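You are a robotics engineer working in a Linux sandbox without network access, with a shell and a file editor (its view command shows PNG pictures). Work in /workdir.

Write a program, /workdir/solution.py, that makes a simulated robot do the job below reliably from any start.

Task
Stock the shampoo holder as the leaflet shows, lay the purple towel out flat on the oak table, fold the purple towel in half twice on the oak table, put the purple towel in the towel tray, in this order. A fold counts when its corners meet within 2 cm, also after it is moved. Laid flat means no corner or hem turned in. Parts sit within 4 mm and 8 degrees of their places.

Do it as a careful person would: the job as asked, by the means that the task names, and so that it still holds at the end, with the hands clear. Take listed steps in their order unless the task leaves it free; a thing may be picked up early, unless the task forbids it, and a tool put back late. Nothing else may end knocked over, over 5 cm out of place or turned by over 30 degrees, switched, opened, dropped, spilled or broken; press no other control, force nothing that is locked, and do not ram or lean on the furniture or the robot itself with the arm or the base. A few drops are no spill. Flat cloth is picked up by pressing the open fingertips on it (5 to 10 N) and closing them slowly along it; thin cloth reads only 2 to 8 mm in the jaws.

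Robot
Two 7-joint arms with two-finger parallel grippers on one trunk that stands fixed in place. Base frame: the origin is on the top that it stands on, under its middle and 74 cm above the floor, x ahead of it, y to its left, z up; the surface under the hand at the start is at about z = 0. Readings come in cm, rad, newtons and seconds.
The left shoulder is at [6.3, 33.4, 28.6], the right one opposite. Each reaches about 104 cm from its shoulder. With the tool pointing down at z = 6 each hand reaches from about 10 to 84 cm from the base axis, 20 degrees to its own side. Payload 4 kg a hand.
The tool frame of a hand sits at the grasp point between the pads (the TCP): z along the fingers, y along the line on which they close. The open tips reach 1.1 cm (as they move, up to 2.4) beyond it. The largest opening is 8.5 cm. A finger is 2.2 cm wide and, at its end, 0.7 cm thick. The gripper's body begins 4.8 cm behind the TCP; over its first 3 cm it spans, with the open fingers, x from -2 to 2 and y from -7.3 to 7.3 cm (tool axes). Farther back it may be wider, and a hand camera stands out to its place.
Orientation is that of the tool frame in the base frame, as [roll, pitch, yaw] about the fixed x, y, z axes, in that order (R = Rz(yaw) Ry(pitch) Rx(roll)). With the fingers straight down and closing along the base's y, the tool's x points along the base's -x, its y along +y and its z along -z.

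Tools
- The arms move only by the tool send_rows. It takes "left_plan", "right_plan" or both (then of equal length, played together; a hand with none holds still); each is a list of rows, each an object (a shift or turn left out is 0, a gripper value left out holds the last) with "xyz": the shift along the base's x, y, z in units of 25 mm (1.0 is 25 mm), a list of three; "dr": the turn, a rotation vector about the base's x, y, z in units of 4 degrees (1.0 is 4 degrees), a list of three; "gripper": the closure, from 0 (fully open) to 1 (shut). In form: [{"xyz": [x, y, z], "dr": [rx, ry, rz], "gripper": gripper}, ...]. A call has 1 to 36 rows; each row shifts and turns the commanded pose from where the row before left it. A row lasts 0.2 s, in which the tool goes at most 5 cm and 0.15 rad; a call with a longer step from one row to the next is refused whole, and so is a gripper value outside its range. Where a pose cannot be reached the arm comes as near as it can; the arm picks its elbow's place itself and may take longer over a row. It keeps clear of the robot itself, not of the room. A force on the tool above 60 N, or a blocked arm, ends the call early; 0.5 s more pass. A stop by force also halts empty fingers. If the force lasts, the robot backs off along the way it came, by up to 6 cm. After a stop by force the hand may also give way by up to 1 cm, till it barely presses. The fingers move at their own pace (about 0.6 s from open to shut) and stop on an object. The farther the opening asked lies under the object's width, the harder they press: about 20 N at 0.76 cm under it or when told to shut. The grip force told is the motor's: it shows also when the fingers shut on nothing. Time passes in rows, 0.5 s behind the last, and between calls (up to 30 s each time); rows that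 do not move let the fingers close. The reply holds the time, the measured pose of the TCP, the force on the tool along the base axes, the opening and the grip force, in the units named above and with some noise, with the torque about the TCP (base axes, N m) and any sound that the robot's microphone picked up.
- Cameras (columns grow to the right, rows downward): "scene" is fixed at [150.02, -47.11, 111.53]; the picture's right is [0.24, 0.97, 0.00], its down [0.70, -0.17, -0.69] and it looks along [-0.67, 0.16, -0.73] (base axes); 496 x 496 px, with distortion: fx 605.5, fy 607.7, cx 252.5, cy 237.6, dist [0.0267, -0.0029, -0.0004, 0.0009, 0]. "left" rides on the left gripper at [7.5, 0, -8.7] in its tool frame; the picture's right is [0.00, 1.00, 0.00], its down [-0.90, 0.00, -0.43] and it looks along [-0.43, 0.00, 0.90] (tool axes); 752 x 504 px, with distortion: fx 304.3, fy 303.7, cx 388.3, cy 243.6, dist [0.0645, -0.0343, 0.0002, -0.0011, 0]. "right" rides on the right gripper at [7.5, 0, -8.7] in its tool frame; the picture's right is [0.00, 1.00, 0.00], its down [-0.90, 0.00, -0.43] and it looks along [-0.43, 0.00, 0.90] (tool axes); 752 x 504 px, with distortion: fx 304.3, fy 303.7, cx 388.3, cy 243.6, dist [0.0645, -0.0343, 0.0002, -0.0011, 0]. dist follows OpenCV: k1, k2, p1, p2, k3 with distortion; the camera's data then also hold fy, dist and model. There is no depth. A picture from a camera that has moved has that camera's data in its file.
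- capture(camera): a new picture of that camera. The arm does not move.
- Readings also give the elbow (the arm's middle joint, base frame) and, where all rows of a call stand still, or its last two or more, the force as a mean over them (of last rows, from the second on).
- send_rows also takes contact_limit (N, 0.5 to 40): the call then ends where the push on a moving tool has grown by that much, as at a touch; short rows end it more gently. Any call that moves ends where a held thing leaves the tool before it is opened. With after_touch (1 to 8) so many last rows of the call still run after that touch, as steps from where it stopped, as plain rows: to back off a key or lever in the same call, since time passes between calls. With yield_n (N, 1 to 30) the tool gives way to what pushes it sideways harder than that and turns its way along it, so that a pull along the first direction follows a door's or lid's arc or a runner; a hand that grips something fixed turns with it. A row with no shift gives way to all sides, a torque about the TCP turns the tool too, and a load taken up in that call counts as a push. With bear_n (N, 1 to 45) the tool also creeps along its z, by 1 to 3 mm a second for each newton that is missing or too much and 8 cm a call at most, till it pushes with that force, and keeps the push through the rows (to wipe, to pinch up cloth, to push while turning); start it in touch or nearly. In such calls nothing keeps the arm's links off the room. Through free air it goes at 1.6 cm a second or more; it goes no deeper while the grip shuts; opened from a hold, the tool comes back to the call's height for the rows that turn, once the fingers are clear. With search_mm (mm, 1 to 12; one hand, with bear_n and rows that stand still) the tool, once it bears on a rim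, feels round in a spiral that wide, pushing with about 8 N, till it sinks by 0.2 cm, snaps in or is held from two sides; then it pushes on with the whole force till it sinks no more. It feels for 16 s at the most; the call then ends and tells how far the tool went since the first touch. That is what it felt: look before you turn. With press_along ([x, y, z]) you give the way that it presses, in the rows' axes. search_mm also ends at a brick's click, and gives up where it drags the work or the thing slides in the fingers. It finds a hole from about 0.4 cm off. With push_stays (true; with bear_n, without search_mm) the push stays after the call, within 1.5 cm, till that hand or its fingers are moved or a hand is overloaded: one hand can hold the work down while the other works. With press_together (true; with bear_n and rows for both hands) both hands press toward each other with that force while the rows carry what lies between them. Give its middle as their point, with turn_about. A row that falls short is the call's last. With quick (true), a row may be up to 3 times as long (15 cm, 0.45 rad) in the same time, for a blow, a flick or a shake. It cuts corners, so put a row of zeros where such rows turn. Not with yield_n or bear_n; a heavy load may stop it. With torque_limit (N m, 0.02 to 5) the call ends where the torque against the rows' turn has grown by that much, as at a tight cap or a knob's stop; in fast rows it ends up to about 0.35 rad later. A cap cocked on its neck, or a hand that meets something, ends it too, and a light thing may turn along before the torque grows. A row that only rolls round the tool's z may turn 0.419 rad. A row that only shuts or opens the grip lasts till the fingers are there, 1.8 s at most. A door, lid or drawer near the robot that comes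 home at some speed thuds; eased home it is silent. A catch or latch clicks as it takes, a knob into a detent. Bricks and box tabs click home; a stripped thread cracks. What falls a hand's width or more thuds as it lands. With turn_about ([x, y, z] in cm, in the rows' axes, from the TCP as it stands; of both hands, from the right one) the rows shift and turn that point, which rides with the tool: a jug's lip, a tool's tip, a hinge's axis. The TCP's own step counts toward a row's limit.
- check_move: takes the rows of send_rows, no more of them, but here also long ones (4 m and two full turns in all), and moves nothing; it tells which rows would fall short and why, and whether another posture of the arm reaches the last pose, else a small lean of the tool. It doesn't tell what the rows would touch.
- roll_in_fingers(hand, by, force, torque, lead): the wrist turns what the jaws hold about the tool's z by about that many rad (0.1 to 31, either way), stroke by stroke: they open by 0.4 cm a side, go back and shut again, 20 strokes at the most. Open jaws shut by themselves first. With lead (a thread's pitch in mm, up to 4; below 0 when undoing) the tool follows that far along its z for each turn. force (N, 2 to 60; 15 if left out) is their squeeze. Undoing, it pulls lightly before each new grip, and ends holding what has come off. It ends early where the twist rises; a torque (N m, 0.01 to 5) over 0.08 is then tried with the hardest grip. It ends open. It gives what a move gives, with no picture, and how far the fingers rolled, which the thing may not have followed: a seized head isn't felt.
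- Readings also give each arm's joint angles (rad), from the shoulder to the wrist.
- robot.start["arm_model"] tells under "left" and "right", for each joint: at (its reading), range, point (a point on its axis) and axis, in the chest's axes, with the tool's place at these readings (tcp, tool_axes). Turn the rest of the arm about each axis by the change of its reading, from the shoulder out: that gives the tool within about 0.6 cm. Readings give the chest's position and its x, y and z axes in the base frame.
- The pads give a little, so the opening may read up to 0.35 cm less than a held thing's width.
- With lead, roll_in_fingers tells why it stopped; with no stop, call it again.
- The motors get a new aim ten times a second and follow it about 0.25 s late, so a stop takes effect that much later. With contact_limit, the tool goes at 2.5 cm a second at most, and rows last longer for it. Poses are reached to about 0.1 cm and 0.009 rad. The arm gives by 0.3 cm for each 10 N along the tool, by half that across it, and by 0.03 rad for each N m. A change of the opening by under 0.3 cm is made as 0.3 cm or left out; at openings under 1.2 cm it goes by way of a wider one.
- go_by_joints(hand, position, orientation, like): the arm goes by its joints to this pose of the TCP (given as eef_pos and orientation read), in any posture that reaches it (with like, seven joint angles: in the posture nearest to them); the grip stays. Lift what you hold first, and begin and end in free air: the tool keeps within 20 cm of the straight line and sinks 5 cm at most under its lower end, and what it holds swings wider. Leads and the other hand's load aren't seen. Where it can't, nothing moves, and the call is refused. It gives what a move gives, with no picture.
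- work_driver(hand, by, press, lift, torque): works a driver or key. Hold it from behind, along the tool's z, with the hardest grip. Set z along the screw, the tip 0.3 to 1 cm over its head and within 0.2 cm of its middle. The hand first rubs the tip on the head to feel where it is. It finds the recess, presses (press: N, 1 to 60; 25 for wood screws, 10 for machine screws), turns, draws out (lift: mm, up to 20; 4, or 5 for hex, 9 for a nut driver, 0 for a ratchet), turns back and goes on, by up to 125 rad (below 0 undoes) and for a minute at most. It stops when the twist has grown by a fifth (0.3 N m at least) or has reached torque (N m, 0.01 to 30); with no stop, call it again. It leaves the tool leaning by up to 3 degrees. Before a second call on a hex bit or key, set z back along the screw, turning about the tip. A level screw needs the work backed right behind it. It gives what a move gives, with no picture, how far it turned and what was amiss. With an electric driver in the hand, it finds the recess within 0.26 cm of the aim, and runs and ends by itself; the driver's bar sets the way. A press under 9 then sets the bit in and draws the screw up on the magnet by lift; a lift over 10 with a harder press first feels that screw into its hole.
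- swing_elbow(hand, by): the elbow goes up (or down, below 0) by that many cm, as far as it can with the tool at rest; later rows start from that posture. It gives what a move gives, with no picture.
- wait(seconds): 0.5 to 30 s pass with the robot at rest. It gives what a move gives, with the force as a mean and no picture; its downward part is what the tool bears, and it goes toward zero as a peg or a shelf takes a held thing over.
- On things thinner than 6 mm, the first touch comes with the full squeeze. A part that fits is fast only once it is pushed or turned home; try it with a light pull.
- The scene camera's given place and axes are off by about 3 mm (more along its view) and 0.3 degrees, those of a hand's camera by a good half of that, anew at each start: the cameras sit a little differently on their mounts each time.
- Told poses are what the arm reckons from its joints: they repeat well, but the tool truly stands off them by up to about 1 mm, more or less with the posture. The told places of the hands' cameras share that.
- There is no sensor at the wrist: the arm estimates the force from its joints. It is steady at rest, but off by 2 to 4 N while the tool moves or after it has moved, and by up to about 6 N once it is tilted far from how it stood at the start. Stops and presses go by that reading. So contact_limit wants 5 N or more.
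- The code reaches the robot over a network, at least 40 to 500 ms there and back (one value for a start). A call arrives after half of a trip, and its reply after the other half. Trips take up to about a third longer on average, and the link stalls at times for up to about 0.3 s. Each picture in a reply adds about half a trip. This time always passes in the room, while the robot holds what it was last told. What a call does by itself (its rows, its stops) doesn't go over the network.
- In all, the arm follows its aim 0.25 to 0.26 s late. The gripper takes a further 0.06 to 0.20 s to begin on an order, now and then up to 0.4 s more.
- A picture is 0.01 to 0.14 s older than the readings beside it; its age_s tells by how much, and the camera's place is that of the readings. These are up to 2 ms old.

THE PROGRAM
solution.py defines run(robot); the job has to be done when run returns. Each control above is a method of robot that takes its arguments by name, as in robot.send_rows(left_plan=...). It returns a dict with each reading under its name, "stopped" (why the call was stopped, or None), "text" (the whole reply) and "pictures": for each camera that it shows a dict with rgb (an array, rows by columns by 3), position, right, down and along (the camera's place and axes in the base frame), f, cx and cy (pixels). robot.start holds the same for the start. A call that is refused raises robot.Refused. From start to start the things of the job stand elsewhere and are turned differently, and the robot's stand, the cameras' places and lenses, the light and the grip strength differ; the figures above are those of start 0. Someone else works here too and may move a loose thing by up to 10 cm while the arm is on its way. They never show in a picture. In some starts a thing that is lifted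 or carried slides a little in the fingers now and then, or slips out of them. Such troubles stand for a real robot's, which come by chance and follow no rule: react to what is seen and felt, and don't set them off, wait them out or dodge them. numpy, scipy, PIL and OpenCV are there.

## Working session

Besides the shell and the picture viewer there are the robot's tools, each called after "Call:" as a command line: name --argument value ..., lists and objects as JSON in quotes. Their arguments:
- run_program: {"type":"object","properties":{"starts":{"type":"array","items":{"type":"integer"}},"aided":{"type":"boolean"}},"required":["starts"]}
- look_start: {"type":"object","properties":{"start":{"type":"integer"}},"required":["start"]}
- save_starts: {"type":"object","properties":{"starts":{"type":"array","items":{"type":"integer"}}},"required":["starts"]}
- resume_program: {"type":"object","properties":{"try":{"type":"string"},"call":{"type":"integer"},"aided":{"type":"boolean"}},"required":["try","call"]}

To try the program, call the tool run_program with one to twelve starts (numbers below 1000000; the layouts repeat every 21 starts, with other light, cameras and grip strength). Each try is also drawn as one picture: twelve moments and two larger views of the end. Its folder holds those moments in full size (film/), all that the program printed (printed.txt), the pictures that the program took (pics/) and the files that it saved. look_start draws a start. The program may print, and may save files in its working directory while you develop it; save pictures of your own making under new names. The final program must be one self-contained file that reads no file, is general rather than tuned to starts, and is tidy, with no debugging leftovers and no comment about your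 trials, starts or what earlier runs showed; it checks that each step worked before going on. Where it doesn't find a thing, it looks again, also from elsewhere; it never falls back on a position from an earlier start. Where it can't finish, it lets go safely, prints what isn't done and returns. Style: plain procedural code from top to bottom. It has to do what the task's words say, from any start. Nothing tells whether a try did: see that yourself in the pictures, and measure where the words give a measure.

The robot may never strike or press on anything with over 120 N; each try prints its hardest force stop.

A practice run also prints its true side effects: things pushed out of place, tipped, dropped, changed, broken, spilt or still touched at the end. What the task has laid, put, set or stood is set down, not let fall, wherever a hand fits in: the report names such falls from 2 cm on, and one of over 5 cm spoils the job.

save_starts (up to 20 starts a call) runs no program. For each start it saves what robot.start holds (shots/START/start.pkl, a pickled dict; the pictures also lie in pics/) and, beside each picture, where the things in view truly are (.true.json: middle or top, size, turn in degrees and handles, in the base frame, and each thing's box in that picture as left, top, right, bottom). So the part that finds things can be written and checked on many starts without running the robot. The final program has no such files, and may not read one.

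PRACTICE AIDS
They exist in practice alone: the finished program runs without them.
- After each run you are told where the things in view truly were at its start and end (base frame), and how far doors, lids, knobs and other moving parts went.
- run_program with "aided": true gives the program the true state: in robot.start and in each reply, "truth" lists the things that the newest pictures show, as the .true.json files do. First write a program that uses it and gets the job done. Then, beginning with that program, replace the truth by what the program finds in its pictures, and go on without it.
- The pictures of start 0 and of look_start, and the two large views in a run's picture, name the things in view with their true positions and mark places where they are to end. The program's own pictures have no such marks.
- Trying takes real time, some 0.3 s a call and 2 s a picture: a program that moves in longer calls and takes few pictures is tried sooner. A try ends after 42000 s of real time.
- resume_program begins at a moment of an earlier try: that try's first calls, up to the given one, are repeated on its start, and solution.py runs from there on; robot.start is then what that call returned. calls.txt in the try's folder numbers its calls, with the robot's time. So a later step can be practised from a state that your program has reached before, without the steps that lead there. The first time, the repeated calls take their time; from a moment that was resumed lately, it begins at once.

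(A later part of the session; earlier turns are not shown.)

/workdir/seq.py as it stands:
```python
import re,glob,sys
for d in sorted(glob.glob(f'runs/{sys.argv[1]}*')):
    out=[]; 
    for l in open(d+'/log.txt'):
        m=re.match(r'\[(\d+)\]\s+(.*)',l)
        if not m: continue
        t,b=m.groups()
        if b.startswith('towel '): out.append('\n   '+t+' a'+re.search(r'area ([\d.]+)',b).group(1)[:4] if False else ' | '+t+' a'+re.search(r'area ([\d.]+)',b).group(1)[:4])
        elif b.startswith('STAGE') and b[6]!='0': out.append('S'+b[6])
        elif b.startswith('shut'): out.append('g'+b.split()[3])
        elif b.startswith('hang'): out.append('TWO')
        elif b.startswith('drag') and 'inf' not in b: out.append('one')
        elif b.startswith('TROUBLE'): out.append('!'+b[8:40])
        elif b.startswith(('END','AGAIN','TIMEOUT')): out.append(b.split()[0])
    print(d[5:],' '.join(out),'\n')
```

```bash
cd /workdir; python3 seq.py 056 | cut -c1-600 | head -60; cat exp/r2.py
```

```text
056_start157  | 275 a0.29 one g0.44  | 321 a0.54 g0.75 g0.47 TWO  | 382 a0.72 g0.39 g0.65 TWO  | 437 a0.99 S1 g0.6 g0.44  | 494 a0.49 S2  | 531 a0.48 S2 g0.73  | 578 a0.24 S3 g1.85  | 648 a0.22 S4 g1.09  | 674 a0.24 S4 !the corners do not meet  | 710 a0.26 one g0.73  | 746 a0.25 one g0.75  | 780 a0.23 one g0.88  | 810 a0.28 one g0.39  | 845 a0.57 g0.47 g0.65 TWO  | 903 a0.87 g0.65 g0.57 TWO  | 958 a0.99 S1 g0.31 g0.39  | 1013 a0.48 S2 g0.75  | 1068 a0.25 S3 g1.77  | 1137 a0.22 one g0.91  | 1173 a0.25 one g0.68  | 1204 a0.27 one g0.65  | 1237 a0.42 g0.44 g0.75 TWO  | 1294 a0.58 g0.73 g0.44 TWO 

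056_start158  | 287 a0.32 one g0.53  | 331 a0.55 g0.55 g0.35 TWO  | 382 a0.66 g0.55 g0.44 TWO  | 428 a1.02 S1 g0.29 g0.33  | 470 a0.50 S2 g1.12  | 557 a0.25 S3 !the left hand did not arrive  | 622 a0.24 S3 g1.61  | 706 a0.24 S4 g0.88  | 732 a0.25 S4  | 768 a0.25 S4 END AGAIN  | 831 a0.27 one g0.77  | 864 a0.27 one g0.64  | 896 a0.39 one g0.53  | 926 a0.32 one g0.68  | 958 a0.31 one g0.55  | 991 a0.49 g0.59 g0.4 TWO  | 1044 a0.70 g0.4 g0.64 TWO  | 1114 a0.45 g0.59 !the left hand has no free way  | 1156 a0.45 g0.4 !the left hand has no free way  | 1194 a0.45 g0.4 !the left hand has no free way  

056_start159  | 276 a0.29 one g0.44  | 322 a0.50 g0.3 g0.7 TWO !the towel slipped  | 406 a0.81 g0.33 g0.44 TWO  | 468 a1.00 S1 g0.44 g0.44  | 515 a0.49 S2 g0.78  | 563 a0.25 S3 g1.78  | 635 a0.23 S4 g1.26  | 660 a0.24 S4 !the corners do not meet  | 692 a0.26 one g0.78  | 727 a0.24 one g0.59  | 760 a0.32 one g1.33  | 791 a0.40 g0.59 g0.93 TWO  | 845 a0.63 g0.67 g0.48 TWO  | 906 a0.44 g0.33 g0.89 TWO  | 962 a0.50 one g0.59  | 997 a0.52 g1.29 g0.81 TWO  | 1052 a0.68 g0.48 g0.44 TWO  | 1109 a0.88 g0.44 g0.33 TWO  | 1161 a0.90 g1.59 g0.67 TWO  | 1218 a1.01 S1 g0.78 g0.48  | 1274 a0.50 S2 g0.81  | 1

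056_start160  | 281 a0.31 one g0.39  | 317 a0.56 g0.27 g0.43 TWO  | 372 a0.57 g0.43 g0.59 TWO  | 437 a1.04 S1 g0.31 g0.31  | 489 a0.51 S2 g0.74  | 539 a0.26 S3 !not all corners are to be seen  | 575 a0.28 one g0.59  | 612 a0.38 one g1.09  | 646 a0.43 g0.51 g0.62 TWO  | 712 a0.76 g0.62 g0.62 TWO  | 780 a1.04 S1 g0.27 g0.27  | 835 a0.50 S2  | 885 a0.49 S2  | 938 a0.49 S2 !the corners of the first fold do  | 972 a0.52 one g0.39  | 1004 a0.49 g0.7 g0.62 TWO  | 1064 a0.45 g0.62 g0.74 TWO  | 1140 a0.48 g0.62 g0.82 TWO  | 1192 a0.64 one g0.43  | 1226 a0.67 g0.62 g0.62 TWO  | 1282 a0.79 g0.43 g0.47 TW

056_start162 !the right hand did not arrive [[ !the right hand did not arrive [[ !the scalp brush is no longer whe  | 406 a0.32 one g0.32  | 441 a0.51 g0.49 g0.49 TWO  | 492 a0.57 g0.57 g0.49 TWO  | 548 a1.00 S1 g0.59 g0.43  | 601 a0.50 S2  | 644 a0.49 S2  | 684 a0.49 S2 !the corners of the first fold do  | 713 a0.51 one g0.49  | 745 a0.45 g0.65 g0.43 TWO  | 806 a0.80 g0.41 g0.43 TWO  | 857 a0.93 g0.27 g0.27 TWO  | 920 a1.02 S1 g0.43 g0.43  | 965 a0.51 S2  | 1015 a0.49 S2  | 1071 a0.49 S2 !the corners of the first fold do  | 1093 a0.52 one g0.43  | 1126 a0.50 g0.49 g0.43 TWO  | 1178 a0.60 g0.4

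056_start164 !the right hand did not arrive [[ !there is no room to take the sha !there is no room to take the sha !there is no room to take the sha !there is no room to take the sha !there is no room to take the sha !there is no room to take the sha !there is no room to take the sha !there is no room to take the sha !there is no room to take the sha !there is no room to take the sha !there is no room to take the sha !there is no room to take the sha !there is no room to take the sha !there is no room to take the sha !there is no room to take the sha !there is no room to take the sha !there is

056_start165  | 314 a0.30 one g0.41  | 351 a0.52 g0.65 g0.72 TWO  | 407 a0.60 g0.65 g0.6 TWO  | 460 a1.00 S1 g0.43 g0.43  | 514 a0.49 S2 g0.79  | 567 a0.25 S3 g1.75  | 665 a0.23 S4 g1.2  | 697 a0.25 S4 !the corners do not meet  | 750 a0.27 one g0.79  | 793 a0.25 one g0.77  | 826 a0.24 one g0.43  | 865 a0.51 g0.65 g0.53 TWO  | 925 a0.92 g0.43 g0.43 TWO  | 983 a0.99 S1 g0.43 g0.43  | 1038 a0.50 S2 g0.79  | 1090 a0.25 S3 g1.61  | 1182 a0.23 S4 g1.03  | 1218 a0.25 S4 !the corners do not meet  | 1276 a0.27 one g0.79  | 1312 a0.24 one g0.67  | 1348 a0.43 g0.48 g0.67 TWO TIMEOUT 

056_start166  | 238 a0.30 one g0.43  | 272 a0.50 g0.43 g0.43 TWO  | 326 a1.00 S1 g0.35 g0.43  | 372 a0.50 S2 g0.68  | 416 a0.25 S3 g1.59  | 486 a0.23 one g0.65  | 518 a0.25 one g0.57  | 546 a0.37 one g0.57  | 577 a0.45 g0.51 g0.68 TWO  | 631 a0.39 one g0.43  | 669 a0.39 one g0.27  | 704 a0.52 g0.32 g0.43 TWO  | 760 a0.59 g0.57 g0.35 TWO  | 814 a0.65 g0.41 g0.68 TWO  | 870 a0.43 one g0.43  | 900 a0.46 g0.57 g0.32 TWO  | 953 a0.56 g0.41 g0.41 TWO  | 1004 a1.02 S1 g0.43 g0.43  | 1058 a0.52 S2  | 1091 a0.50 S2  | 1129 a0.50 S2 !the corners of the first fold do  | 1155 a0.53 one g0.43  | 1184 a0.53

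056_start167  | 233 a0.30 one g0.43  | 266 a0.42 g0.43 g0.68 TWO  | 316 a0.42 g0.68 g0.48 TWO  | 361 a0.41 g0.76 g1.24 TWO  | 410 a0.45 one g0.48  | 438 a0.49 g0.43 g0.43 TWO  | 487 a1.00 S1 g0.4 g0.48  | 529 a0.49 S2 g0.76  | 574 a0.25 S3 g2.04  | 656 a0.23 S4 g0.92  | 686 a0.25 S4 !the corners do not meet  | 731 a0.27 one g0.68  | 768 a0.25 one g0.76  | 800 a0.28 one g1.15  | 834 a0.54 g0.53 g0.36 TWO  | 880 a0.80 g0.48 g0.48 TWO  | 933 a0.52 g0.48 g1.15 TWO  | 982 a0.45 one g0.43  | 1012 a0.53 g0.43 g0.32 TWO  | 1066 a0.50 g0.43 g0.43 TWO  | 1116 a0.62 g0.32 g0.32 TWO  | 1161 a0.98 g0.48 g0

056_start175  | 295 a0.30 one g0.46  | 354 a0.46 g0.57 g0.49 TWO  | 420 a0.48 g0.84 g0.53 TWO  | 484 a0.69 g0.72 g0.49 TWO  | 550 a0.87 g0.65 g0.49 TWO  | 612 a1.00 S1 g0.53 g0.3  | 679 a0.49 S2 g0.99  | 793 a0.25 S3 g1.71  | 895 a0.22 one g0.95  | 947 a0.29 one g0.72  | 1003 a0.25 one g0.91  | 1059 a0.23 one g0.87  | 1114 a0.25 one g1.33  | 1169 a0.36 one g0.49  | 1228 a0.51 g0.49 g0.65 TWO  | 1299 a0.69 g0.46 g0.49 TWO  | 1364 a1.01 S1 g0.49 g0.27  | 1438 a0.50 S2 g1.1 TIMEOUT 

056_start176  | 257 a0.31 one g0.43  | 300 a0.50 g1.99 g0.43 TWO  | 355 a0.63 g0.43 g0.43 TWO  | 413 a0.63 g0.6 g0.41 TWO  | 477 a0.94 g0.36 g0.43 TWO  | 527 a0.93 g0.53 g0.29 TWO  | 578 a1.00 S1 g0.6 g0.31  | 624 a0.49 S2 g0.72  | 666 a0.25 S3 g2.09  | 730 a0.23 one g0.72  | 766 a0.37 one g0.43  | 798 a0.50 g0.65 g0.84 TWO  | 849 a0.73 g0.43 g0.43 TWO  | 900 a1.01 S1 g0.41 g0.43  | 947 a0.51 S2 g0.72  | 988 a0.25 S3 g1.75  | 1053 a0.22 S4 g1.13  | 1082 a0.26 S4 !the corners do not meet  | 1111 a0.28 one g0.96  | 1145 a0.25 one g0.43  | 1176 a0.33 one g0.65  | 1204 a0.48 g0.29 g0.6 TWO  | 1256

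056_start182 !the scalp brush is no longer whe  | 282 a0.31 one g0.66  | 343 a0.50 g0.45 g0.53 TWO  | 396 a0.63 g0.45 g0.28 TWO  | 471 a0.97 S1 g0.49 g0.38  | 517 a0.50 S2 !the towel's corners were not see  | 534 a0.49 S2 !the towel's corners were not see  | 548 a0.49 S2 g1.68  | 604 a0.25 S3 g1.96  | 705 a0.22 one g0.84  | 738 a0.33 one g0.32  | 792 a0.49 g0.53 g0.77 TWO  | 861 a0.49 g1.08 g0.84 TWO  | 935 a0.94 g0.32 g0.56 TWO  | 990 a0.98 g0.45 g0.49 TWO  | 1035 a1.01 S1 g0.45 g0.49  | 1097 a0.50 S2 !the right hand has no free way  | 1144 a0.49 S2 !the right hand has no free way  | 1180 a0.

LIMIT = 1350
V['cheat'] = True
class Timeout(BaseException): pass
_obs = observe_towel
def observe_towel(*a):
    if state['reading']['clock'] > LIMIT and (not a or a[0] < 0.5) or state['reading']['clock'] > LIMIT + 90: raise Timeout()
    V['z2'] = float(dice.choice([0.5, 0.7, 0.9]))
    return _obs(*a)
def play_strokes():
    for z in dice.permutation([2.1, 2.35, 2.6]):
        with suppress(Trouble):
            corner = np.array(TRUTH['purple towel']['own_corners'])[:, :2].mean(0) + (0.5, 0.3) @ state['ways']
            stroke(corner, state['ways'], 1.5 * direction(dice.uniform(0, 2 * np.pi)), float(z))
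_run1 = run
def run(robot):
    global dice
    dice = np.random.default_rng(int(abs(robot.start['left_eef_pos'][0]) * 1000))
    try:
        _run1(robot); play_strokes()
        while state['reading']['clock'] < LIMIT - 300:
            log('AGAIN'); put_towel_away(); log('END', tt())
    except Timeout: log('TIMEOUT')
    except Exception: log(traceback.format_exc())
```

```bash
cd /workdir; cat src/e_fold.py src/e_main.py src/z_dev.py
```

```text
# ---------------------------------------------------------------- folding it and putting it away

RUMPLED, FLAT, HALVED, QUARTERED, IN_TRAY = range(5)
FOLDED = np.array([22.0, 13.2])
HANGING = np.array([(0, 0, 2.4, drop, radius) for drop, radius in ((3, 6.0), (7, 6.5), (11, 5.5))])


def fold_options(edge, inward, goal, style, apex, rise):
    """The two ways round in which a hand can take an edge and bring it over to a point in an arc."""
    start, angles = held_point(edge, inward, style), np.linspace(0, np.pi, 9)[1:]
    shares = (1 - np.cos(angles)) / 4 + angles / (2 * np.pi)
    tips = start + shares[:, None] * (at_height(goal, rise) - start) + apex * np.sin(angles)[:, None] * UP
    return [((edge, inward, heading, style), tips, [heading] * len(tips), 0.0)
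            for heading in bearing(inward) + np.array([1, -1]) * np.pi / 2]


def plan_first_fold(corners):
    """Brings one long edge over onto the other, with a hand at each end; also gives the ways to the open end and side."""
    plans = []
    for first, second, third, fourth in (corners, np.roll(corners, 2, 0)):
        along, onto = unit(second - first), unit(third - fourth)
        ends = ((first + INSET * along, fourth + INSET * onto), (second - INSET * along, third - INSET * onto))
        after, way = min((min(plan_second_fold(*pair, normal(onto))[0], 100), way) for pair, way in (((fourth, third), 1), ((third, fourth), -1)))
        offsets = [V['shear'] * way * onto - (V['short1'] - V['skew'] * way * end) * normal(onto) for end in (-1, 1)]
        cost, grips, routes = plan_hands({hand: fold_options(edge, normal(along), goal + offset, NIP, 9.0, 1.15)
                                          for hand, (edge, goal), offset in zip(hands_for(first, second), ends, offsets)})
        plans.append((cost + 0.5 * after, grips, routes, np.array([way * onto, normal(onto)])))
    return cheapest(plans)


def plan_second_fold(corner, goal, side):
    """Brings one end over onto the other, given their open corners, such that the result can be carried to the tray."""
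    inward = unit(goal - corner)
    edge, onto = corner - V['v2'] * side, goal - (V['v2'] - V['side2']) * side - V['short2'] * inward
    cost, grips, routes = cheapest(plan_hands({hand: fold_options(edge, inward, onto, WIDE_NIP, 15.0, 2.1)}) for hand in HANDS)
    return cost + min(plan_carry(goal, np.array([inward, side]))[0], 200), grips, routes


def plan_carry(corner, ways):
    """Pinches a ridge beside the open corner, so that all layers are held there, and trails the towel along the tray."""
    edge, tray, plans = corner - V['v3'] * ways[1], world['tray'], []
    start = held_point(edge, -ways[0], RIDGE)[:2]
    for along in (direction(tray[2] + np.pi / 2), direction(tray[2] - np.pi / 2)):
        swing = bearing(along) - bearing(ways[0])
        laid = ways @ turned(swing * UP)[:2, :2].T
        tips = [at_height(start + shift @ ways, z) for *shift, z in ((-1, 0, 5), (-5, -1.5, 13), (-8, -2.5, 22))]
        tips += [at_height(tray[:2] + np.add(shift, V['at']) @ laid, z) for *shift, z in V['lay']]
        options = [((edge, -ways[0], heading, RIDGE), tips, [heading] * 3 + [heading + swing] * len(V['lay']), 0.0)
                   for heading in bearing(ways[0]) + np.array([1, -1]) * np.pi / 2]
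        cost, grips, routes = cheapest(plan_hands({hand: options}) for hand in HANDS)
        plans.append((cost + min(plan_tug(tray[:2] + (V['at'][0] - 14, 0.5) @ laid, along)[0], 100), grips, routes, laid))
    return cheapest(plans)


def plan_tug(edge, inward):
    """Draws the folded end back along the tray, which pulls the ridge out of all layers."""
    start = held_point(edge, inward, TUG)[:2]
    tips = [at_height(start - shift * inward, 1.3) for shift in (1.0, (start - world['tray'][:2]) @ inward + V['pull'])]
    options = [((edge, inward, heading, TUG), tips, [heading] * 2, 0.0) for heading in bearing(inward) + np.array([1, -1]) * np.pi / 2]
    return cheapest(plan_hands({hand: options}) for hand in HANDS)


def stroke(corner, ways, shift, height):
    """Slides the upper layers near a corner by a shift along its ways, with two fingertips and the hand as upright as it can be."""
    width, start = 5.0, corner - (6.0, 6.0) @ ways
    tips = np.array([at_height(start + share * shift @ ways, z) for share, z in ((0, 8), (0, height), (1, height), (1, 8))])
    rotations = (turned((bearing(ways[1]) + np.array([[1], [-1]]) * np.pi / 2) * UP)[:, None] @ LEANED).reshape(-1, 3, 3)
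    positions = at_tip(tips[:, None], rotations, width)
    leaning = np.tile(length(LEANS) + 30 * LEANS[:, 1] ** 2, 2)
    gaps = np.array([room(hand, (positions, rotations), width).min(0) for hand in HANDS])
    side, best = np.unravel_index(np.argmin(0.3 * tightness(gaps) + leaning), gaps.shape)
    hand, poses = HANDS[side], [(position, rotations[best]) for position in positions[:, best]]
    log('STROKE', r1(shift), height, hand, r1(LEANS[best % len(LEANS)]), r1(gaps[side, best]), r1(ways, 3), tt())
    if gaps[side, best] < -0.3:
        raise Trouble('the towel cannot be reached where it lies')
    park(other(hand))
    travel(hand, poses[0], width)
    if not move({hand: poses[1:]}, 0.6):
        move({hand: [(pose(hand)[0] + 5 * UP, poses[0][1])]})
        raise Trouble('the hand met something')
    log('   stroked', tt())


def corners_meet(outline, tries, good, fair):
    """Whether the four corners meet well enough; if a stroke brings them closer, it is made and they have to be seen anew."""
    corner = corner_of(outline, state['ways'])
    corners = measure_corners(corner, state['ways'], 4)
    shifts = np.stack(np.meshgrid(np.arange(-3, 1.25, 0.1), np.arange(-2.5, 2.55, 0.1)), -1).reshape(-1, 2)
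    gaps = widest_gap(corners + shifts[:, None] * np.array(V['follow4'])[:, None])
    best = np.argmin(gaps + 0.08 * length(shifts))
    if good < widest_gap(corners) and gaps[best] < min(widest_gap(corners) - 0.15, fair) and tries['strokes'] < 3:
        tries['strokes'] += 1
        stroke(corner, state['ways'], shifts[best], V['z4'] + 0.45 * (within(world['tray'], TRAY, corner) > 0))
        return False
    if widest_gap(corners) > fair:
        raise Spoiled('the corners do not meet')
    return True


def make_fold(grips, routes, width):
    """Lifts an edge, checks that no layer of it stays behind, and lays it over."""
    take_towel(grips, routes)
    carry_towel({hand: poses[1:3] for hand, poses in routes.items()})
    for hand, (edge, inward, _, _) in grips.items():
        strip = edge + np.array([across * inward + along * normal(inward) for across in (0.7, 1.2, 1.7) for along in (-1, 0, 1)])
        purple, seen = sample(look(hand), 'purple', at_height(strip, 0.4))
        log('   left behind', r1((purple * seen).mean(), 2), r1(seen.mean(), 2), opening(hand), tt())
        if (purple * seen).mean() > 0.5:
            carry_towel({hand: [poses[1], (poses[0][0] + 0.8 * UP, poses[0][1])] for hand, poses in routes.items()})
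            release_towel(list(grips), width)
            raise Trouble('a layer was left behind')
    carry_towel({hand: poses[3:] for hand, poses in routes.items()})
    release_towel(list(grips), width)


def fold_once(outline):
    cost, grips, routes, state['ways'] = plan_first_fold(flat_corners(outline))
    log('plan F1', r1(cost))
    make_fold(grips, routes, 5.5)


def fold_again(outline, tries):
    """Evens the first fold's corners at the end that is to be brought over, then makes the second fold."""
    ways = state['ways']
    back = ways * [[-1], [1]]
    corner = corner_of(outline, back)
    corners = measure_corners(corner, back, 2)
    over = corners[1, 1] - corners[0, 1] - 0.2
    if abs(over) > 0.7 and tries['rounds'] < 3:
        return stroke(corner, back, np.array([0.0, -np.clip(over / V['follow2'], -3, 3)]), V['z2'])
    if widest_gap(corners) > 2.2:
        raise Spoiled('the corners of the first fold do not meet')
    cost, grips, routes = plan_second_fold(corner, corner_of(outline, ways), ways[1])
    log('plan F2', r1(cost))
    make_fold(grips, routes, 6.5)
    note_towel(world['towel'] + np.r_[TOWEL[0] / 4 * ways[0], 0], FOLDED)


def locate_tray():
    """Notes where the tray stands now, looking the whole table over if it is not near to where it was."""
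    for _ in range(3):
        view = look_over(world['tray'], world['tray'][2])
        place, quality = fit_place([view], 'thing', world['tray'], at_height(rectangle(TRAY), 2.2), 3.0, 0.6)
        log('tray', r1(world['tray'], 2), r1(place, 2), r1(quality, 2), tr('towel tray'))
        if quality > 0.8:
            return note('tray', place)
        find_tray(tour(0.15))


def carry_to_tray(outline):
    """Lays the towel along the tray with its open end over the rim, where the ridge can fall open without folding in."""
    cost, grips, routes, ways = plan_carry(corner_of(outline, state['ways']), state['ways'])
    log('plan carry', r1(cost), r1(ways, 2))
    take_towel(grips, routes)
    (hand, poses), = routes.items()
    carry_towel({hand: poses[1:4]}, 1.5)
    travel(hand, poses[4], load=HANGING, ignore=['towel'], step=2.5)
    carry_towel({hand: poses[5:8]}, 1.2)
    carry_towel({hand: poses[8:]}, 0.6)
    release_towel([hand], OPEN)
    state['ways'] = ways
    note_towel(np.r_[world['tray'][:2] + 7 * ways[0], bearing(ways[0])], FOLDED)


def tug_into_tray(outline, along):
    cost, grips, routes = plan_tug(rim_point(outline, world['towel'][:2], -along), along)
    log('plan tug', r1(cost))
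    take_towel(grips, routes)
    carry_towel({hand: poses[1:] for hand, poses in routes.items()}, 0.8)
    release_towel(list(grips), 6.0)
    note_towel(np.r_[world['tray'][:2], bearing(along)], FOLDED)


def folded_size(outline):
    """The length along two lines near the sides, and the width along two lines near the ends."""
    place, size = box_of(outline)
    sizes = []
    for way, offset in ((direction(place[2]), size[1] / 2 - 2.5), (normal(direction(place[2])), size[0] / 2 - 2.5)):
        origins = [place[:2] + side * offset * normal(way) for side in (1, -1)]
        sizes.append([length(rim_point(outline, origin, way) - rim_point(outline, origin, -way)) for origin in origins])
    return np.array(sizes)


def stage_of(outline, before):
    """How far the towel has come, from its outline and the stage at which it last was."""
    sizes = folded_size(outline)
    log('sizes', r1(sizes, 2), r1(area(outline) / box_of(outline)[1].prod(), 3), 'tray', r1(within(world['tray'], TRAY, outline).min(), 2))
    if before >= QUARTERED and within(world['tray'], TRAY, world['towel']) > 2 and (abs(sizes.T - FOLDED) < (6.0, 4.0)).all():
        return IN_TRAY
    if before >= HALVED and (abs(sizes.T - FOLDED) < (2.5, 2.0)).all():
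        return QUARTERED
    if before in (FLAT, HALVED) and (abs(sizes.T - (TOWEL[0], FOLDED[1])) < (2.5, 1.5)).all():
        return HALVED
    return RUMPLED if flat_corners(outline) is None else FLAT


def finish_in_tray(outline, tries):
    """One step toward a towel that lies in the tray with its corners met; tells whether it already does."""
    along = direction(world['tray'][2] + np.pi / 2)
    along *= np.sign(along @ state['ways'][0])
    if ((outline - world['tray'][:2]) @ along).max() > TRAY[1] / 2 - 0.8 and tries['rounds'] < 4:
        tug_into_tray(outline, along)
        return False
    if tries['strokes'] == 0:
        locate_tray()
    if within(world['tray'], TRAY, outline).min() < -0.6 or tries['rounds'] > 8:
        raise Spoiled('the towel does not lie in the tray')
    return corners_meet(outline, tries, 1.45, V['final'])


def put_towel_away():
    """Lays the towel flat, folds it twice and puts it in the tray, going by what each look shows."""
    choose_spread()
    stage, tries, state['lays'], state['shares'] = RUMPLED, Counter(), [], []
    for _ in range(V['rounds']):
        try:
            outline = observe_towel((0.4, 0.9, 1.4, 1.9, 1.9)[stage])
            before, stage = stage, stage_of(outline, stage)
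            log('STAGE', stage)
            tries = tries if stage == before else Counter()
            tries['rounds'] += 1
            if stage >= HALVED:
                state.update(ways=own_ways(state['ways']), lays=[world['towel'][None, :2]] * 3, shares=[])
            if stage == RUMPLED or (stage < IN_TRAY and tries['rounds'] > 5):
                stage = RUMPLED
                open_further(outline)
            elif stage == FLAT:
                fold_once(outline)
            elif stage == HALVED:
                fold_again(outline, tries)
            elif stage == QUARTERED:
                if corners_meet(outline, tries, V['table'], V['table']):
                    locate_tray()
                    carry_to_tray(outline)
            elif finish_in_tray(outline, tries):
                return
        except Trouble as trouble:
            log('TROUBLE', trouble)
            stage = RUMPLED if isinstance(trouble, Spoiled) else stage
            with suppress(Trouble):
                set_towel_down()
            draw_back()
    raise Trouble('the towel would not go as planned')


# ---------------------------------------------------------------- the job

def run(robot):
    state.update(robot=robot, reading=robot.start, setbacks=0)
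    steps = [(survey, 'finding the things'),
             (stock_holder, 'stocking the shampoo holder'),
             (put_towel_away, 'laying out the purple towel, folding it twice and putting it in the tray'),
             (stock_holder, 'checking that the holder is still stocked')]
    try:
        while steps:
            steps[0][0]()
            steps.pop(0)
    except Trouble as trouble:
        print(f'Stopped, since {trouble}. Not done: ' + '; '.join(words for _, words in steps))
    draw_back()


# ---- development hooks
import builtins, pickle, time, traceback
_log = open('log.txt', 'a')
import collections
TRUTH = collections.defaultdict(lambda: collections.defaultdict(lambda: None))
def log(*a):
    builtins.print(f"[{state.get('reading', {}).get('clock', 0):.0f}]", *a, file=_log); _log.flush()
def r1(v, n=1): return np.round(np.array(v, float), n).tolist()
_call = call
def call(control, **arguments):
    r = _call(control, **arguments)
    state['calls'] = state.get('calls', 0) + 1
    for t in r.get('truth') or []: TRUTH[t['name']] = t
    if control != 'check_move':
        for l in r['text'].split('\n'):
            k = l.split(':')[0]
            if not (k in ('clock', 'chest position', 'chest axes', 'taken', 'stops so far', 'hardest press of base, trunk or arm so far') or k.split('_', 1)[-1] in ('eef_pos', 'orientation', 'force', 'torque', 'width', 'finger_force', 'joint angles', 'elbow', 'mean force') or 'joints allow' in k or control == 'capture'):
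                log('   >', state['calls'], l[:200])
    return r
TN = {'shampoo bottle': 'small shampoo bottle', 'rinse bottle': 'small rinse bottle', 'tonic bottle': 'scalp tonic bottle', 'mask tub': 'small mask tub', 'scalp brush': 'scalp brush'}
def tr(name):
    t = TRUTH.get(TN.get(name, name), {})
    return [t.get('centre')] + [(k, v) for k, v in t.items() if k not in ('name', 'centre', 'box', 'size', 'yaw')]
def true_seat(name):
    t = TRUTH.get('shampoo holder')
    return state.get('aided') and r1(placed(np.array([*t['centre'][:2], np.radians(t['yaw'])]), PARTS[name]['seat']), 2)
_digest = digest
def digest(camera, picture):
    v = _digest(camera, picture)
    state['shots'] = n = state.get('shots', 0) + 1
    keep = {k: picture[k] for k in picture if k != 'rgb'}
    pickle.dump(dict(keep, name=camera, png=cv2.imencode('.png', np.asarray(picture['rgb']))[1], truth={k: dict(v) for k, v in TRUTH.items()}, world=dict(world), blocks=dict(blocks), frames=dict(frames), stocked=set(stocked),
                     state={k: x for k, x in state.items() if k not in ('robot', 'reading')},
                     reading={k: x for k, x in state['reading'].items() if k not in ('pictures', 'truth')}), open(f'shot{n:03d}.pkl', 'wb'))
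    log('   shot', n, camera, 'call', state.get('calls'))
    return v
def rel(hand, name):
    if not state.get('aided'): return None
    call('check_move', left_plan=[{}])
    P, R = pose(hand)
    return r1((np.array(TRUTH[TN[name]]['centre']) - P) @ R, 2), tr(name)
import collections
def tt():
    if not state.get('aided'): return None
    call('check_move', left_plan=[{}])
    t = TRUTH['purple towel']; C = np.array(t['own_corners'])
    s = f"T {t['own_corners']} open {t['lies_open']} top {t['top_z']}"
    if t['lies_open'] < 0.56: s += ' gaps ' + ' '.join(f"{i}{j}:{length((C[i] - C[j])[:2]):.1f}" for i, j in ((0, 1), (3, 2), (0, 3), (1, 2), (0, 2), (1, 3)))
    return s
def log_corners(origin, axes, shots, corners, support):
    f = lambda x: ' '.join(f'{a:5.1f}' for a in x)
    s = f'EST {widest_gap(corners):.2f} u {f(corners[:, 0])} v {f(corners[:, 1])} support {support:.0f} shots {shots}'
    C = None
    if state.get('aided'):
        tt(); C = (np.array(TRUTH['purple towel']['own_corners']) - origin) @ axes.T
        C = C[np.argsort(length(C[:, :2]))[:len(corners)]]; C = C[np.argsort(C[:, 2])]
        s += f'\n      TRU {widest_gap(C[:, :2]):.2f} u {f(C[:, 0])} v {f(C[:, 1])} z {f(C[:, 2] + origin[2])}'
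    log('CORNERS', 'half' if len(corners) == 2 else 'tray' if origin[2] > 1.4 else 'table', '\n     ', s)
    pickle.dump(dict(origin=origin, axes=axes, shots=shots, est=corners, score=support, true=C), open(f'corners{shots[-1]:03d}.pkl', 'wb'))
    return C[:, :2] if C is not None and len(corners) == 2 and V.get('cheat') else corners


_run = run
def run(robot):
    state['aided'] = bool(robot.start.get('truth'))
    for t in robot.start.get('truth') or []: TRUTH[t['name']] = t
    try: _run(robot); log('END', tt())
    except Exception: log(traceback.format_exc()); raise
V = dict(shear=1.1, short1=2.9, skew=0.25, short2=5.1, v2=5.6, side2=0.4, v3=3.2, pull=9.2, at=(15.0, 3.1), rounds=120, table=1.8, final=1.75,
         follow2=0.6, z2=0.7, follow4=(0, 0.3, 0.6, 0.65), z4=1.65,
         lay=((-16, -5, 22), (-15, -4.8, 15), (-5, -1.8, 9), (-1, -0.4, 6.5), (1.0, 0.3, 6.0), (0, 0, 4.6)))
```

```bash
cd /workdir; python3 seq.py 055 | grep -o "^055_start[0-9]*\|S[1-4]\|![a-z ']*\|END\|AGAIN\|TIMEOUT" | tr '\n' ' ' | sed 's/055_/\n055_/g' | cut -c1-400; echo; echo; python3 seq.py 056 | grep -v 056_start164| grep -o "^056_start[0-9]*\|S[1-4]\|![a-z ']*\|END\|AGAIN\|TIMEOUT" | tr '\n' ' ' | sed 's/056_/\n056_/g' | cut -c1-400
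```

```text
055_start147 !the rinse bottle slipped  !the right hand did not arrive  S1 S2 S3 !the corners do not meet   S1 S2 S3 !the corners do not meet   S1 S2 S3 S4 S4 S4 END 
055_start148 S1 S2 S3 !the corners do not meet   S1 S2 S3 S4 S4 S4 END AGAIN TIMEOUT 
055_start149 S1 S2 S3 !the corners do not meet   S1 S2 S3 S4 S4 !the towel cannot be reached wher   S4 !the towel cannot be reached wher   S4 !the corners do not meet in the t  TIMEOUT 
055_start150 S1 S2 S3 S4 S4 S4 S4 S4 S4 S4 !the corners do not meet in the t   TIMEOUT 
055_start151 S1 S2 S3 S4 S4 END AGAIN TIMEOUT 
055_start152 S1 S2 S3 !the corners do not meet   S1 S2 S3 !the corners do not meet   S1 S2 S3 !the corners do not meet   TIMEOUT 
055_start153 S1 S2 S3 !the corners do not meet   S1 S2 S3 !the corners do not meet   TIMEOUT 
055_start154 !the right hand did not arrive  !there is no room to take the sca  !there is no room to take the sca  !the scalp brush is no longer whe  !the right hand did not arrive  S1 S2 S1 S2 TIMEOUT 
055_start155 !the scalp brush is no longer whe  !the scalp brush slipped  !no viewpoint is within reach  !no viewpoint is within reach   S1 !no viewpoint is within reach  !no viewpoint is within reach  !no viewpoint is within reach  !no viewpoint is within reach  !no viewpoint is within reach   S2 S3 !the corners do not meet   !no viewpoint is within reach  !no viewpoint is within reach  !no viewp
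055_start156 !the towel is not in the fingers   S1 S2 S3 !the corners do not meet   S1 S1 S2 S3 TIMEOUT 
055_start161 S1 S2 S1 S2 TIMEOUT 
055_start163 S1 S2 S3 S4 S4 S4 S4 !the corners do not meet in the t   S1 S2 S3 S4 S4 S4 TIMEOUT 



056_start157 S1 S2 S2 S3 S4 S4 !the corners do not meet   S1 S2 S3 TIMEOUT 
056_start158 S1 S2 S3 !the left hand did not arrive   S3 S4 S4 S4 END AGAIN !the left hand has no free way   !the left hand has no free way   !the left hand has no free way   !the left hand has no free way   TIMEOUT 
056_start159 !the towel slipped   S1 S2 S3 S4 S4 !the corners do not meet   S1 S2 S3 TIMEOUT 
056_start160 S1 S2 S3 !not all corners are to be seen   S1 S2 S2 S2 !the corners of the first fold do   TIMEOUT 
056_start162 !the right hand did not arrive  !the right hand did not arrive  !the scalp brush is no longer whe   S1 S2 S2 S2 !the corners of the first fold do   S1 S2 S2 S2 !the corners of the first fold do   TIMEOUT 
056_start165 S1 S2 S3 S4 S4 !the corners do not meet   S1 S2 S3 S4 S4 !the corners do not meet   TIMEOUT 
056_start166 S1 S2 S3 S1 S2 S2 S2 !the corners of the first fold do   S1 S2 S2 S2 !the corners of the first fold do  TIMEOUT 
056_start167 S1 S2 S3 S4 S4 !the corners do not meet   S1 S2 S2 S2 S3 S4 S4 !the corners do not meet  TIMEOUT 
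056_start175 S1 S2 S3 S1 S2 TIMEOUT 
056_start176 S1 S2 S3 S1 S2 S3 S4 S4 !the corners do not meet   S1 S2 S2 S2 TIMEOUT 
056_start182 !the scalp brush is no longer whe   S1 S2 !the towel's corners were not see   S2 !the towel's corners were not see   S2 S3 S1 S2 !the right hand has no free way   S2 !the right hand has no free way   S2 !the right hand has no free way   S2 !the right hand has no free way   S2 !the right hand has no free way   S2 TIMEOUT 
```

```bash
cd /workdir; for s in 157 158 159 160 162; do echo "== $s"; grep -A2 "CORNERS\|STROKE" runs/056_start$s/log.txt | grep "CORNERS\|EST\|TRU\|STROKE" | sed 's/ T \[.*open/ open/' | cut -c1-170; done | head -150
```

```text
== 157
[510] CORNERS half 
      EST 1.90 u   1.7   0.4 v  -1.1   0.3 support 98 shots [59, 60, 61, 62, 63]
      TRU 1.66 u   1.7   0.3 v  -0.3   0.6 z   1.1   2.7
[510] STROKE [0.0, -1.3] 0.9 left [0.0, 0.0] 3.4 [[0.071, 0.997], [0.997, -0.071]] open 0.51 top 2.7 gaps 01:1.7 32:0.9 03:43.5 12:43.1 02:44.5 13:42.2
[546] CORNERS half 
      EST 1.47 u   1.7   0.3 v  -0.3   0.3 support 55 shots [65, 66, 67, 68, 69]
      TRU 1.61 u   1.8   0.4 v  -0.2   0.7 z   1.1   2.7
[594] CORNERS table 
      EST 1.53 u   0.2   1.2   1.2  -0.1 v   0.8   0.9   0.7   0.1 support 16 shots [73, 74, 75, 76, 77]
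      TRU 1.52 u   0.4   1.4   1.6   0.2 v   0.9   1.1   0.9   0.2 z   0.3   0.8   1.4   2.1
[689] CORNERS tray 
      EST 2.56 u   1.0   1.5   1.1  -1.1 v   0.3   0.4  -0.0   0.1 support 29 shots [84, 85, 86]
      TRU 2.63 u   0.9   1.4   1.4  -1.2 v   0.3   0.6   0.1   0.2 z   0.7   1.5   2.1   2.5
[1031] CORNERS half 
      EST 2.00 u   1.5  -0.5 v   0.7   0.7 support 61 shots [108, 109, 110, 111, 112]
      TRU 2.04 u   1.8  -0.2 v   0.8   0.8 z   1.0   1.8
[1082] CORNERS table 
      EST 0.53 u   0.7   1.1   0.8   0.7 v   0.3   0.2   0.6   0.6 support 21 shots [116, 117, 118, 119, 120]
      TRU 0.81 u   0.4   1.2   1.1   1.0 v   0.5   0.4   0.9   0.9 z   0.3   0.9   1.3   2.1
== 158
[507] CORNERS half 
      EST 1.35 u   1.4   0.4 v  -0.4   0.4 support 66 shots [58, 59, 60, 61, 62]
      TRU 1.49 u   1.4   0.1 v  -0.5   0.1 z   0.5   2.2
[571] CORNERS table 
      EST 1.29 u   0.4   1.2   1.2   0.2 v   1.0   0.6   0.6  -0.1 support 59 shots [66, 67, 68, 69]
      TRU 1.26 u   0.5   1.2   1.2   0.2 v   1.0   0.5   0.3  -0.2 z   0.3   0.8   1.3   2.5
[635] CORNERS table 
      EST 1.30 u   0.6   1.4   1.3   0.3 v   1.1   0.7   0.5  -0.0 support 43 shots [72, 73, 74, 75]
      TRU 1.26 u   0.6   1.3   1.3   0.3 v   1.1   0.6   0.4  -0.1 z   0.3   0.8   1.3   2.5
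[745] CORNERS tray 
      EST 2.10 u   0.8   1.2   0.8  -0.9 v   0.4  -0.0   0.3   0.3 support 57 shots [82, 83, 84]
      TRU 2.11 u   0.7   1.2   0.8  -0.9 v   0.6   0.2   0.4   0.4 z   0.7   1.3   1.9   2.6
[745] STROKE [1.2, -0.5] 2.1 left [-0.2, 0.0] 4.8 [[0.999, -0.039], [-0.039, -0.999]] open 0.27 top 4.0 gaps 01:1.7 32:0.6 03:1.6 12:0.4 02:2.1 13:0.2
[779] CORNERS tray 
      EST 1.22 u   0.7   1.3   0.9   0.1 v   0.6   0.2   0.7   0.2 support 31 shots [86, 87, 88]
      TRU 1.20 u   0.7   1.2   0.8  -0.0 v   0.8   0.4   0.6   0.3 z   0.7   1.3   1.8   2.6
[801] STROKE [-0.3, -1.5] 2.6 left [0.0, 0.0] 2.4 [[0.999, -0.04], [-0.04, -0.999]] open 0.27 top 3.3 gaps 01:0.9 32:0.6 03:0.9 12:0.4 02:1.2 13:0.2
[810] STROKE [-0.0, 1.5] 2.1 left [0.0, 0.0] 2.4 [[0.999, -0.04], [-0.04, -0.999]] open 0.27 top 3.6 gaps 01:1.1 32:0.6 03:1.2 12:0.4 02:1.4 13:0.2
[818] STROKE [1.1, -1.0] 2.35 left [-0.2, 0.0] 4.5 [[0.999, -0.04], [-0.04, -0.999]] open 0.27 top 3.7 gaps 01:0.9 32:0.6 03:0.9 12:0.9 02:1.5 13:0.4
== 159
[530] CORNERS half 
      EST 1.43 u   1.4  -0.0 v   1.0   0.9 support 130 shots [59, 60, 61, 62, 63]
      TRU 1.40 u   1.7   0.3 v   1.1   1.0 z   0.8   1.2
[578] CORNERS table 
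      EST 1.58 u   0.4   1.5   0.9   0.2 v   0.2  -0.4  -0.1   0.5 support 30 shots [67, 68, 69, 70, 71]
      TRU 1.71 u   0.4   1.5   0.9   0.0 v   0.5  -0.0   0.2   0.8 z   0.4   1.0   1.5   2.0
[671] CORNERS tray 
      EST 2.17 u   1.4  -0.5   1.2  -0.3 v  -0.4   0.7  -0.2   0.2 support 38 shots [78, 79, 80]
      TRU 2.33 u   1.5  -0.5   1.1  -0.4 v   0.1   1.3   0.2   0.6 z   0.8   1.1   1.6   3.0
[1290] CORNERS half 
      EST 1.79 u   1.5  -0.2 v  -0.4   0.1 support 59 shots [118, 119, 120, 121, 122]
      TRU 1.92 u   1.8  -0.1 v  -0.3   0.3 z   0.5   2.2
[1335] CORNERS table 
      EST 1.29 u   0.3   1.5   1.2   0.8 v   0.4   0.2   0.8  -0.5 support 27 shots [126, 127, 128, 129, 130]
      TRU 1.20 u   0.4   1.6   1.1   0.9 v   0.8   0.5   0.9  -0.1 z   0.3   0.7   1.2   2.4
== 160
[505] CORNERS half 
      EST 1.02 u   1.3   0.3 v  -0.1   0.1 support 87 shots [57, 58, 59, 60, 61]
      TRU 1.00 u   1.2   0.2 v   0.1   0.0 z   0.6   1.2
[555] CORNERS table 
      EST 1.37 u  -0.1   0.8   1.3   0.2 v   0.1   0.1   0.1   0.4 support 13 shots [65, 66, 67, 68, 69]
      TRU 1.30 u  -0.1   0.8   1.2   0.2 v   0.1  -0.2   0.0   0.3 z   0.3   0.7   1.2   2.1
[850] CORNERS half 
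      EST 2.57 u   1.2  -0.8 v  -0.9   0.7 support 121 shots [86, 87, 88, 89, 90]
      TRU 2.62 u   1.1  -0.8 v  -0.9   0.8 z   0.3   1.0
[850] STROKE [0.0, -2.6] 0.9 right [0.0, 0.0] 4.2 [[0.036, -0.999], [0.999, 0.036]] open 0.53 top 2.0 gaps 01:1.0 32:2.6 03:42.1 12:43.1 02:44.1 13:41.1
[901] CORNERS half 
      EST 2.79 u   1.4  -0.5 v  -1.0   1.0 support 140 shots [92, 93, 94, 95, 96]
      TRU 2.97 u   1.3  -0.7 v  -1.1   1.0 z   0.3   0.9
[901] STROKE [0.0, -3.0] 0.9 right [0.0, 0.0] 5.1 [[-0.032, -0.999], [0.999, -0.032]] open 0.52 top 2.0 gaps 01:1.1 32:3.0 03:42.3 12:43.3 02:44.4 13:41.2
[956] CORNERS half 
      EST 2.44 u   1.4  -0.2 v  -1.2   0.7 support 118 shots [98, 99, 100, 101, 102]
      TRU 2.91 u   1.3  -0.8 v  -0.8   1.1 z   0.3   0.9
== 162
[618] CORNERS half 
      EST 2.64 u   1.5  -0.2 v  -1.6   0.4 support 92 shots [84, 85, 86, 87, 88]
      TRU 2.77 u   1.4  -0.4 v  -1.5   0.5 z   0.8   1.6
[618] STROKE [0.0, -3.0] 0.5 left [0.0, 0.0] 5.8 [[0.139, -0.99], [0.99, 0.139]] open 0.52 top 2.2 gaps 01:2.8 32:1.7 03:43.6 12:43.4 02:45.3 13:41.7
[660] CORNERS half 
      EST 2.74 u   1.5  -0.2 v  -1.3   0.8 support 124 shots [90, 91, 92, 93, 94]
      TRU 2.76 u   1.6  -0.3 v  -1.2   0.8 z   0.8   1.6
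[660] STROKE [0.0, -3.0] 0.7 left [0.0, 0.0] 4.1 [[0.049, -0.999], [0.999, 0.049]] open 0.51 top 2.3 gaps 01:2.8 32:1.8 03:43.4 12:43.2 02:45.1 13:41.4
[699] CORNERS half 
      EST 2.71 u   1.6  -0.3 v  -1.3   0.7 support 106 shots [96, 97, 98, 99, 100]
      TRU 2.69 u   1.5  -0.4 v  -1.1   0.8 z   0.8   1.6
[978] CORNERS half 
      EST 2.89 u   1.3  -0.4 v  -2.0   0.4 support 72 shots [120, 121, 122, 123, 124]
      TRU 2.94 u   1.4  -0.4 v  -1.9   0.4 z   0.6   1.4
[978] STROKE [0.0, -3.0] 0.5 right [0.0, 0.0] 4.2 [[-0.027, -1.0], [1.0, -0.027]] open 0.52 top 1.9 gaps 01:2.9 32:1.6 03:43.4 12:43.6 02:41.8 13:45.2
[1032] CORNERS half 
      EST 2.94 u   1.6  -0.2 v  -1.6   0.7 support 97 shots [126, 127, 128, 129, 130]
      TRU 2.94 u   1.5  -0.4 v  -1.5   0.7 z   0.6   1.3
[1032] STROKE [0.0, -3.0] 0.9 right [0.0, 0.0] 5.9 [[-0.104, -0.995], [0.995, -0.104]] open 0.51 top 1.9 gaps 01:2.9 32:1.6 03:43.1 12:43.5 02:41.5 13:45.0
[1081] CORNERS half 
      EST 3.01 u   1.5  -0.4 v  -1.6   0.6 support 89 shots [132, 133, 134, 135]
      TRU 2.92 u   1.5  -0.4 v  -1.5   0.7 z   0.6   1.2
```

```bash
cd /workdir; for s in 165 166 167 175 176 182; do echo "== $s"; grep -A2 "CORNERS\|STROKE" runs/056_start$s/log.txt | grep "CORNERS\|EST\|TRU\|STROKE" | sed 's/ T \[.*open/ open/; s/shots.*//; s/\[\[.*//' | cut -c1-170 | awk '/CORNERS/{printf "%s %s ", $1, $3; next} /EST/{printf "EST %s sup %s", $2, $NF; next} {print}'; done | head -150
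```

```text
== 165
[533] half EST 1.32 sup 61      TRU 1.43 u   1.6   0.2 v  -0.5  -0.2 z   0.3   2.2
[590] table EST 1.33 sup 28      TRU 1.49 u   1.0   1.6   1.4   0.2 v  -0.3   0.4   0.4  -0.0 z   0.3   0.9   1.4   2.3
[723] tray EST 2.28 sup 34      TRU 2.48 u   0.9   1.0   0.8  -1.5 v   0.2   0.3   0.3   0.4 z   0.8   1.4   2.0   2.5
[1058] half EST 1.03 sup 45      TRU 0.99 u   1.4   0.4 v  -0.3  -0.4 z   0.3   2.3
[1113] table EST 1.34 sup 17      TRU 1.36 u   0.7   1.4   1.5   0.1 v  -0.0   0.5   0.3   0.3 z   0.3   0.9   1.5   2.3
[1244] tray EST 1.80 sup 50      TRU 1.89 u   0.6   1.0   0.9  -0.7 v   0.7   0.7   0.3  -0.0 z   0.7   1.4   2.0   2.7
== 166
[387] half EST 1.41 sup 45      TRU 1.46 u   1.6   0.2 v  -0.8  -0.4 z   0.3   2.2
[427] table EST 1.04 sup 22      TRU 1.12 u   0.4   1.4   1.4   0.6 v   0.1  -0.4   0.2  -0.2 z   0.3   0.8   1.2   2.3
[1071] half EST 3.31 sup -1      TRU 3.05 u   0.1   1.4 v   0.1  -2.6 z   0.7   0.7
[1071] STROKE [0.0, 3.0] 0.7 left [0.0, 0.0] 5.1 
[1107] half EST 3.49 sup -1      TRU 3.04 u   1.6   0.4 v  -2.5   0.2 z   0.7   1.0
[1107] STROKE [0.0, -3.0] 0.9 left [0.0, 0.0] 5.0 
[1141] half EST 0.68 sup 52      TRU 3.00 u   1.6   0.2 v  -2.3   0.3 z   0.7   0.8
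[1348] half EST 2.20 sup 90      TRU 2.42 u   1.5  -0.4 v  -1.5   0.0 z   1.1   1.9
[1348] STROKE [0.0, -2.3] 0.7 left [0.0, 0.0] 3.2 
[1383] half EST 1.95 sup 95      TRU 2.34 u   1.5  -0.4 v  -1.3   0.1 z   1.1   2.0
[1383] STROKE [0.0, -2.1] 0.7 right [0.0, 0.0] 2.7 
[1426] half EST 2.24 sup 108      TRU 2.34 u   1.6  -0.3 v  -1.2   0.2 z   1.1   2.0
== 167
[541] half EST 1.26 sup 63      TRU 1.34 u   1.4   0.1 v   0.4   0.8 z   0.3   1.3
[594] table EST 1.31 sup 32      TRU 1.79 u   0.2   1.3   1.0  -0.4 v  -0.0  -0.3   0.5   0.4 z   0.3   1.1   1.6   2.4
[706] tray EST 2.26 sup 28      TRU 2.28 u   1.1   1.6   1.2  -0.6 v   0.4  -0.1   0.3   0.6 z   0.7   1.5   1.9   2.7
[1262] half EST 1.76 sup 106      TRU 1.73 u   1.7   0.3 v  -0.9   0.1 z   0.3   2.0
[1262] STROKE [0.0, -1.3] 0.5 right [0.0, 0.0] 7.3 
[1285] half EST 1.74 sup 110      TRU 1.73 u   2.0   0.5 v  -0.5   0.5 z   0.3   2.0
[1285] STROKE [0.0, -1.2] 0.5 right [0.0, 0.0] 7.3 
[1308] half EST 1.73 sup 116      TRU 1.63 u   1.9   0.5 v  -0.4   0.4 z   0.3   2.0
[1353] table EST 1.59 sup 45      TRU 1.40 u   0.3   1.1   1.1   0.1 v   0.5   0.3   0.6  -0.4 z   0.3   0.8   1.3   2.4
[1463] tray EST 2.24 sup 29      TRU 2.39 u   1.0   1.4   1.3  -0.9 v   1.0   0.8   0.6   0.1 z   0.7   1.3   2.0   2.6
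== 175
[719] half EST 0.51 sup 72      TRU 0.63 u   1.4   0.8 v   0.3   0.5 z   0.3   2.0
[830] table EST 1.49 sup 42      TRU 1.80 u   0.4   0.9   1.2  -0.5 v   1.1   0.7   0.2  -0.0 z   0.3   0.8   1.7   2.1
[1446] half EST 1.12 sup 85      TRU 1.14 u   1.4   0.3 v   0.8   0.9 z   0.3   1.3
== 176
[635] half EST 1.54 sup 118      TRU 1.62 u   1.9   0.4 v   0.2   0.8 z   0.3   1.5
[677] table EST 1.38 sup 37      TRU 1.12 u  -0.1   1.0   0.9  -0.1 v   0.6   0.7   0.8   0.5 z   0.3   0.8   1.4   2.1
[959] half EST 1.31 sup 60      TRU 1.71 u   1.7   0.1 v  -0.0   0.6 z   0.4   2.1
[999] table EST 1.52 sup 23      TRU 2.02 u  -0.4   0.8   0.7  -0.4 v   0.7   0.7  -1.0   0.4 z   0.3   0.6   0.8   2.0
[1093] tray EST 2.69 sup 22      TRU 2.62 u   0.8   0.7   1.5  -0.3 v  -0.4   0.2  -1.7   0.2 z   0.7   1.0   1.4   2.3
[1362] half EST 2.18 sup 76      TRU 2.19 u   1.8   0.4 v  -0.7   1.0 z   0.3   1.2
[1362] STROKE [0.0, -2.5] 0.9 right [0.0, 0.0] 6.0 
[1404] half EST 2.17 sup 72      TRU 2.20 u   2.2   0.8 v  -0.7   1.0 z   0.3   1.3
[1404] STROKE [0.0, -2.5] 0.5 right [0.0, 0.0] 4.0 
[1446] half EST 2.05 sup 73      TRU 2.14 u   2.0   0.6 v  -0.6   1.0 z   0.3   1.3
== 182
[553] half EST 1.69 sup 84      TRU 1.84 u   2.0   0.2 v  -0.4   0.1 z   0.7   2.2
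[638] table EST 1.58 sup 18      TRU 1.49 u  -0.2   0.6   1.1   0.7 v  -0.0   0.4  -0.8  -0.1 z   0.4   0.7   1.0   2.1
[1118] half EST 1.59 sup 79      TRU 1.84 u   1.6   0.1 v  -0.7   0.4 z   0.3   2.1
[1118] STROKE [0.0, -1.4] 0.7 left [0.0, 0.0] 4.3 
[1155] half EST 1.62 sup 115      TRU 1.84 u   1.9   0.4 v  -0.6   0.5 z   0.3   2.1
[1155] STROKE [0.0, -1.4] 0.7 left [0.0, 0.0] 4.5 
[1191] half EST 1.60 sup 126      TRU 1.84 u   1.9   0.4 v  -0.6   0.5 z   0.3   2.1
[1229] half EST 1.61 sup 125      TRU 1.84 u   1.9   0.4 v  -0.6   0.5 z   0.3   2.1
[1266] half EST 1.84 sup 124      TRU 1.84 u   1.9   0.4 v  -0.5   0.5 z   0.3   2.1
```

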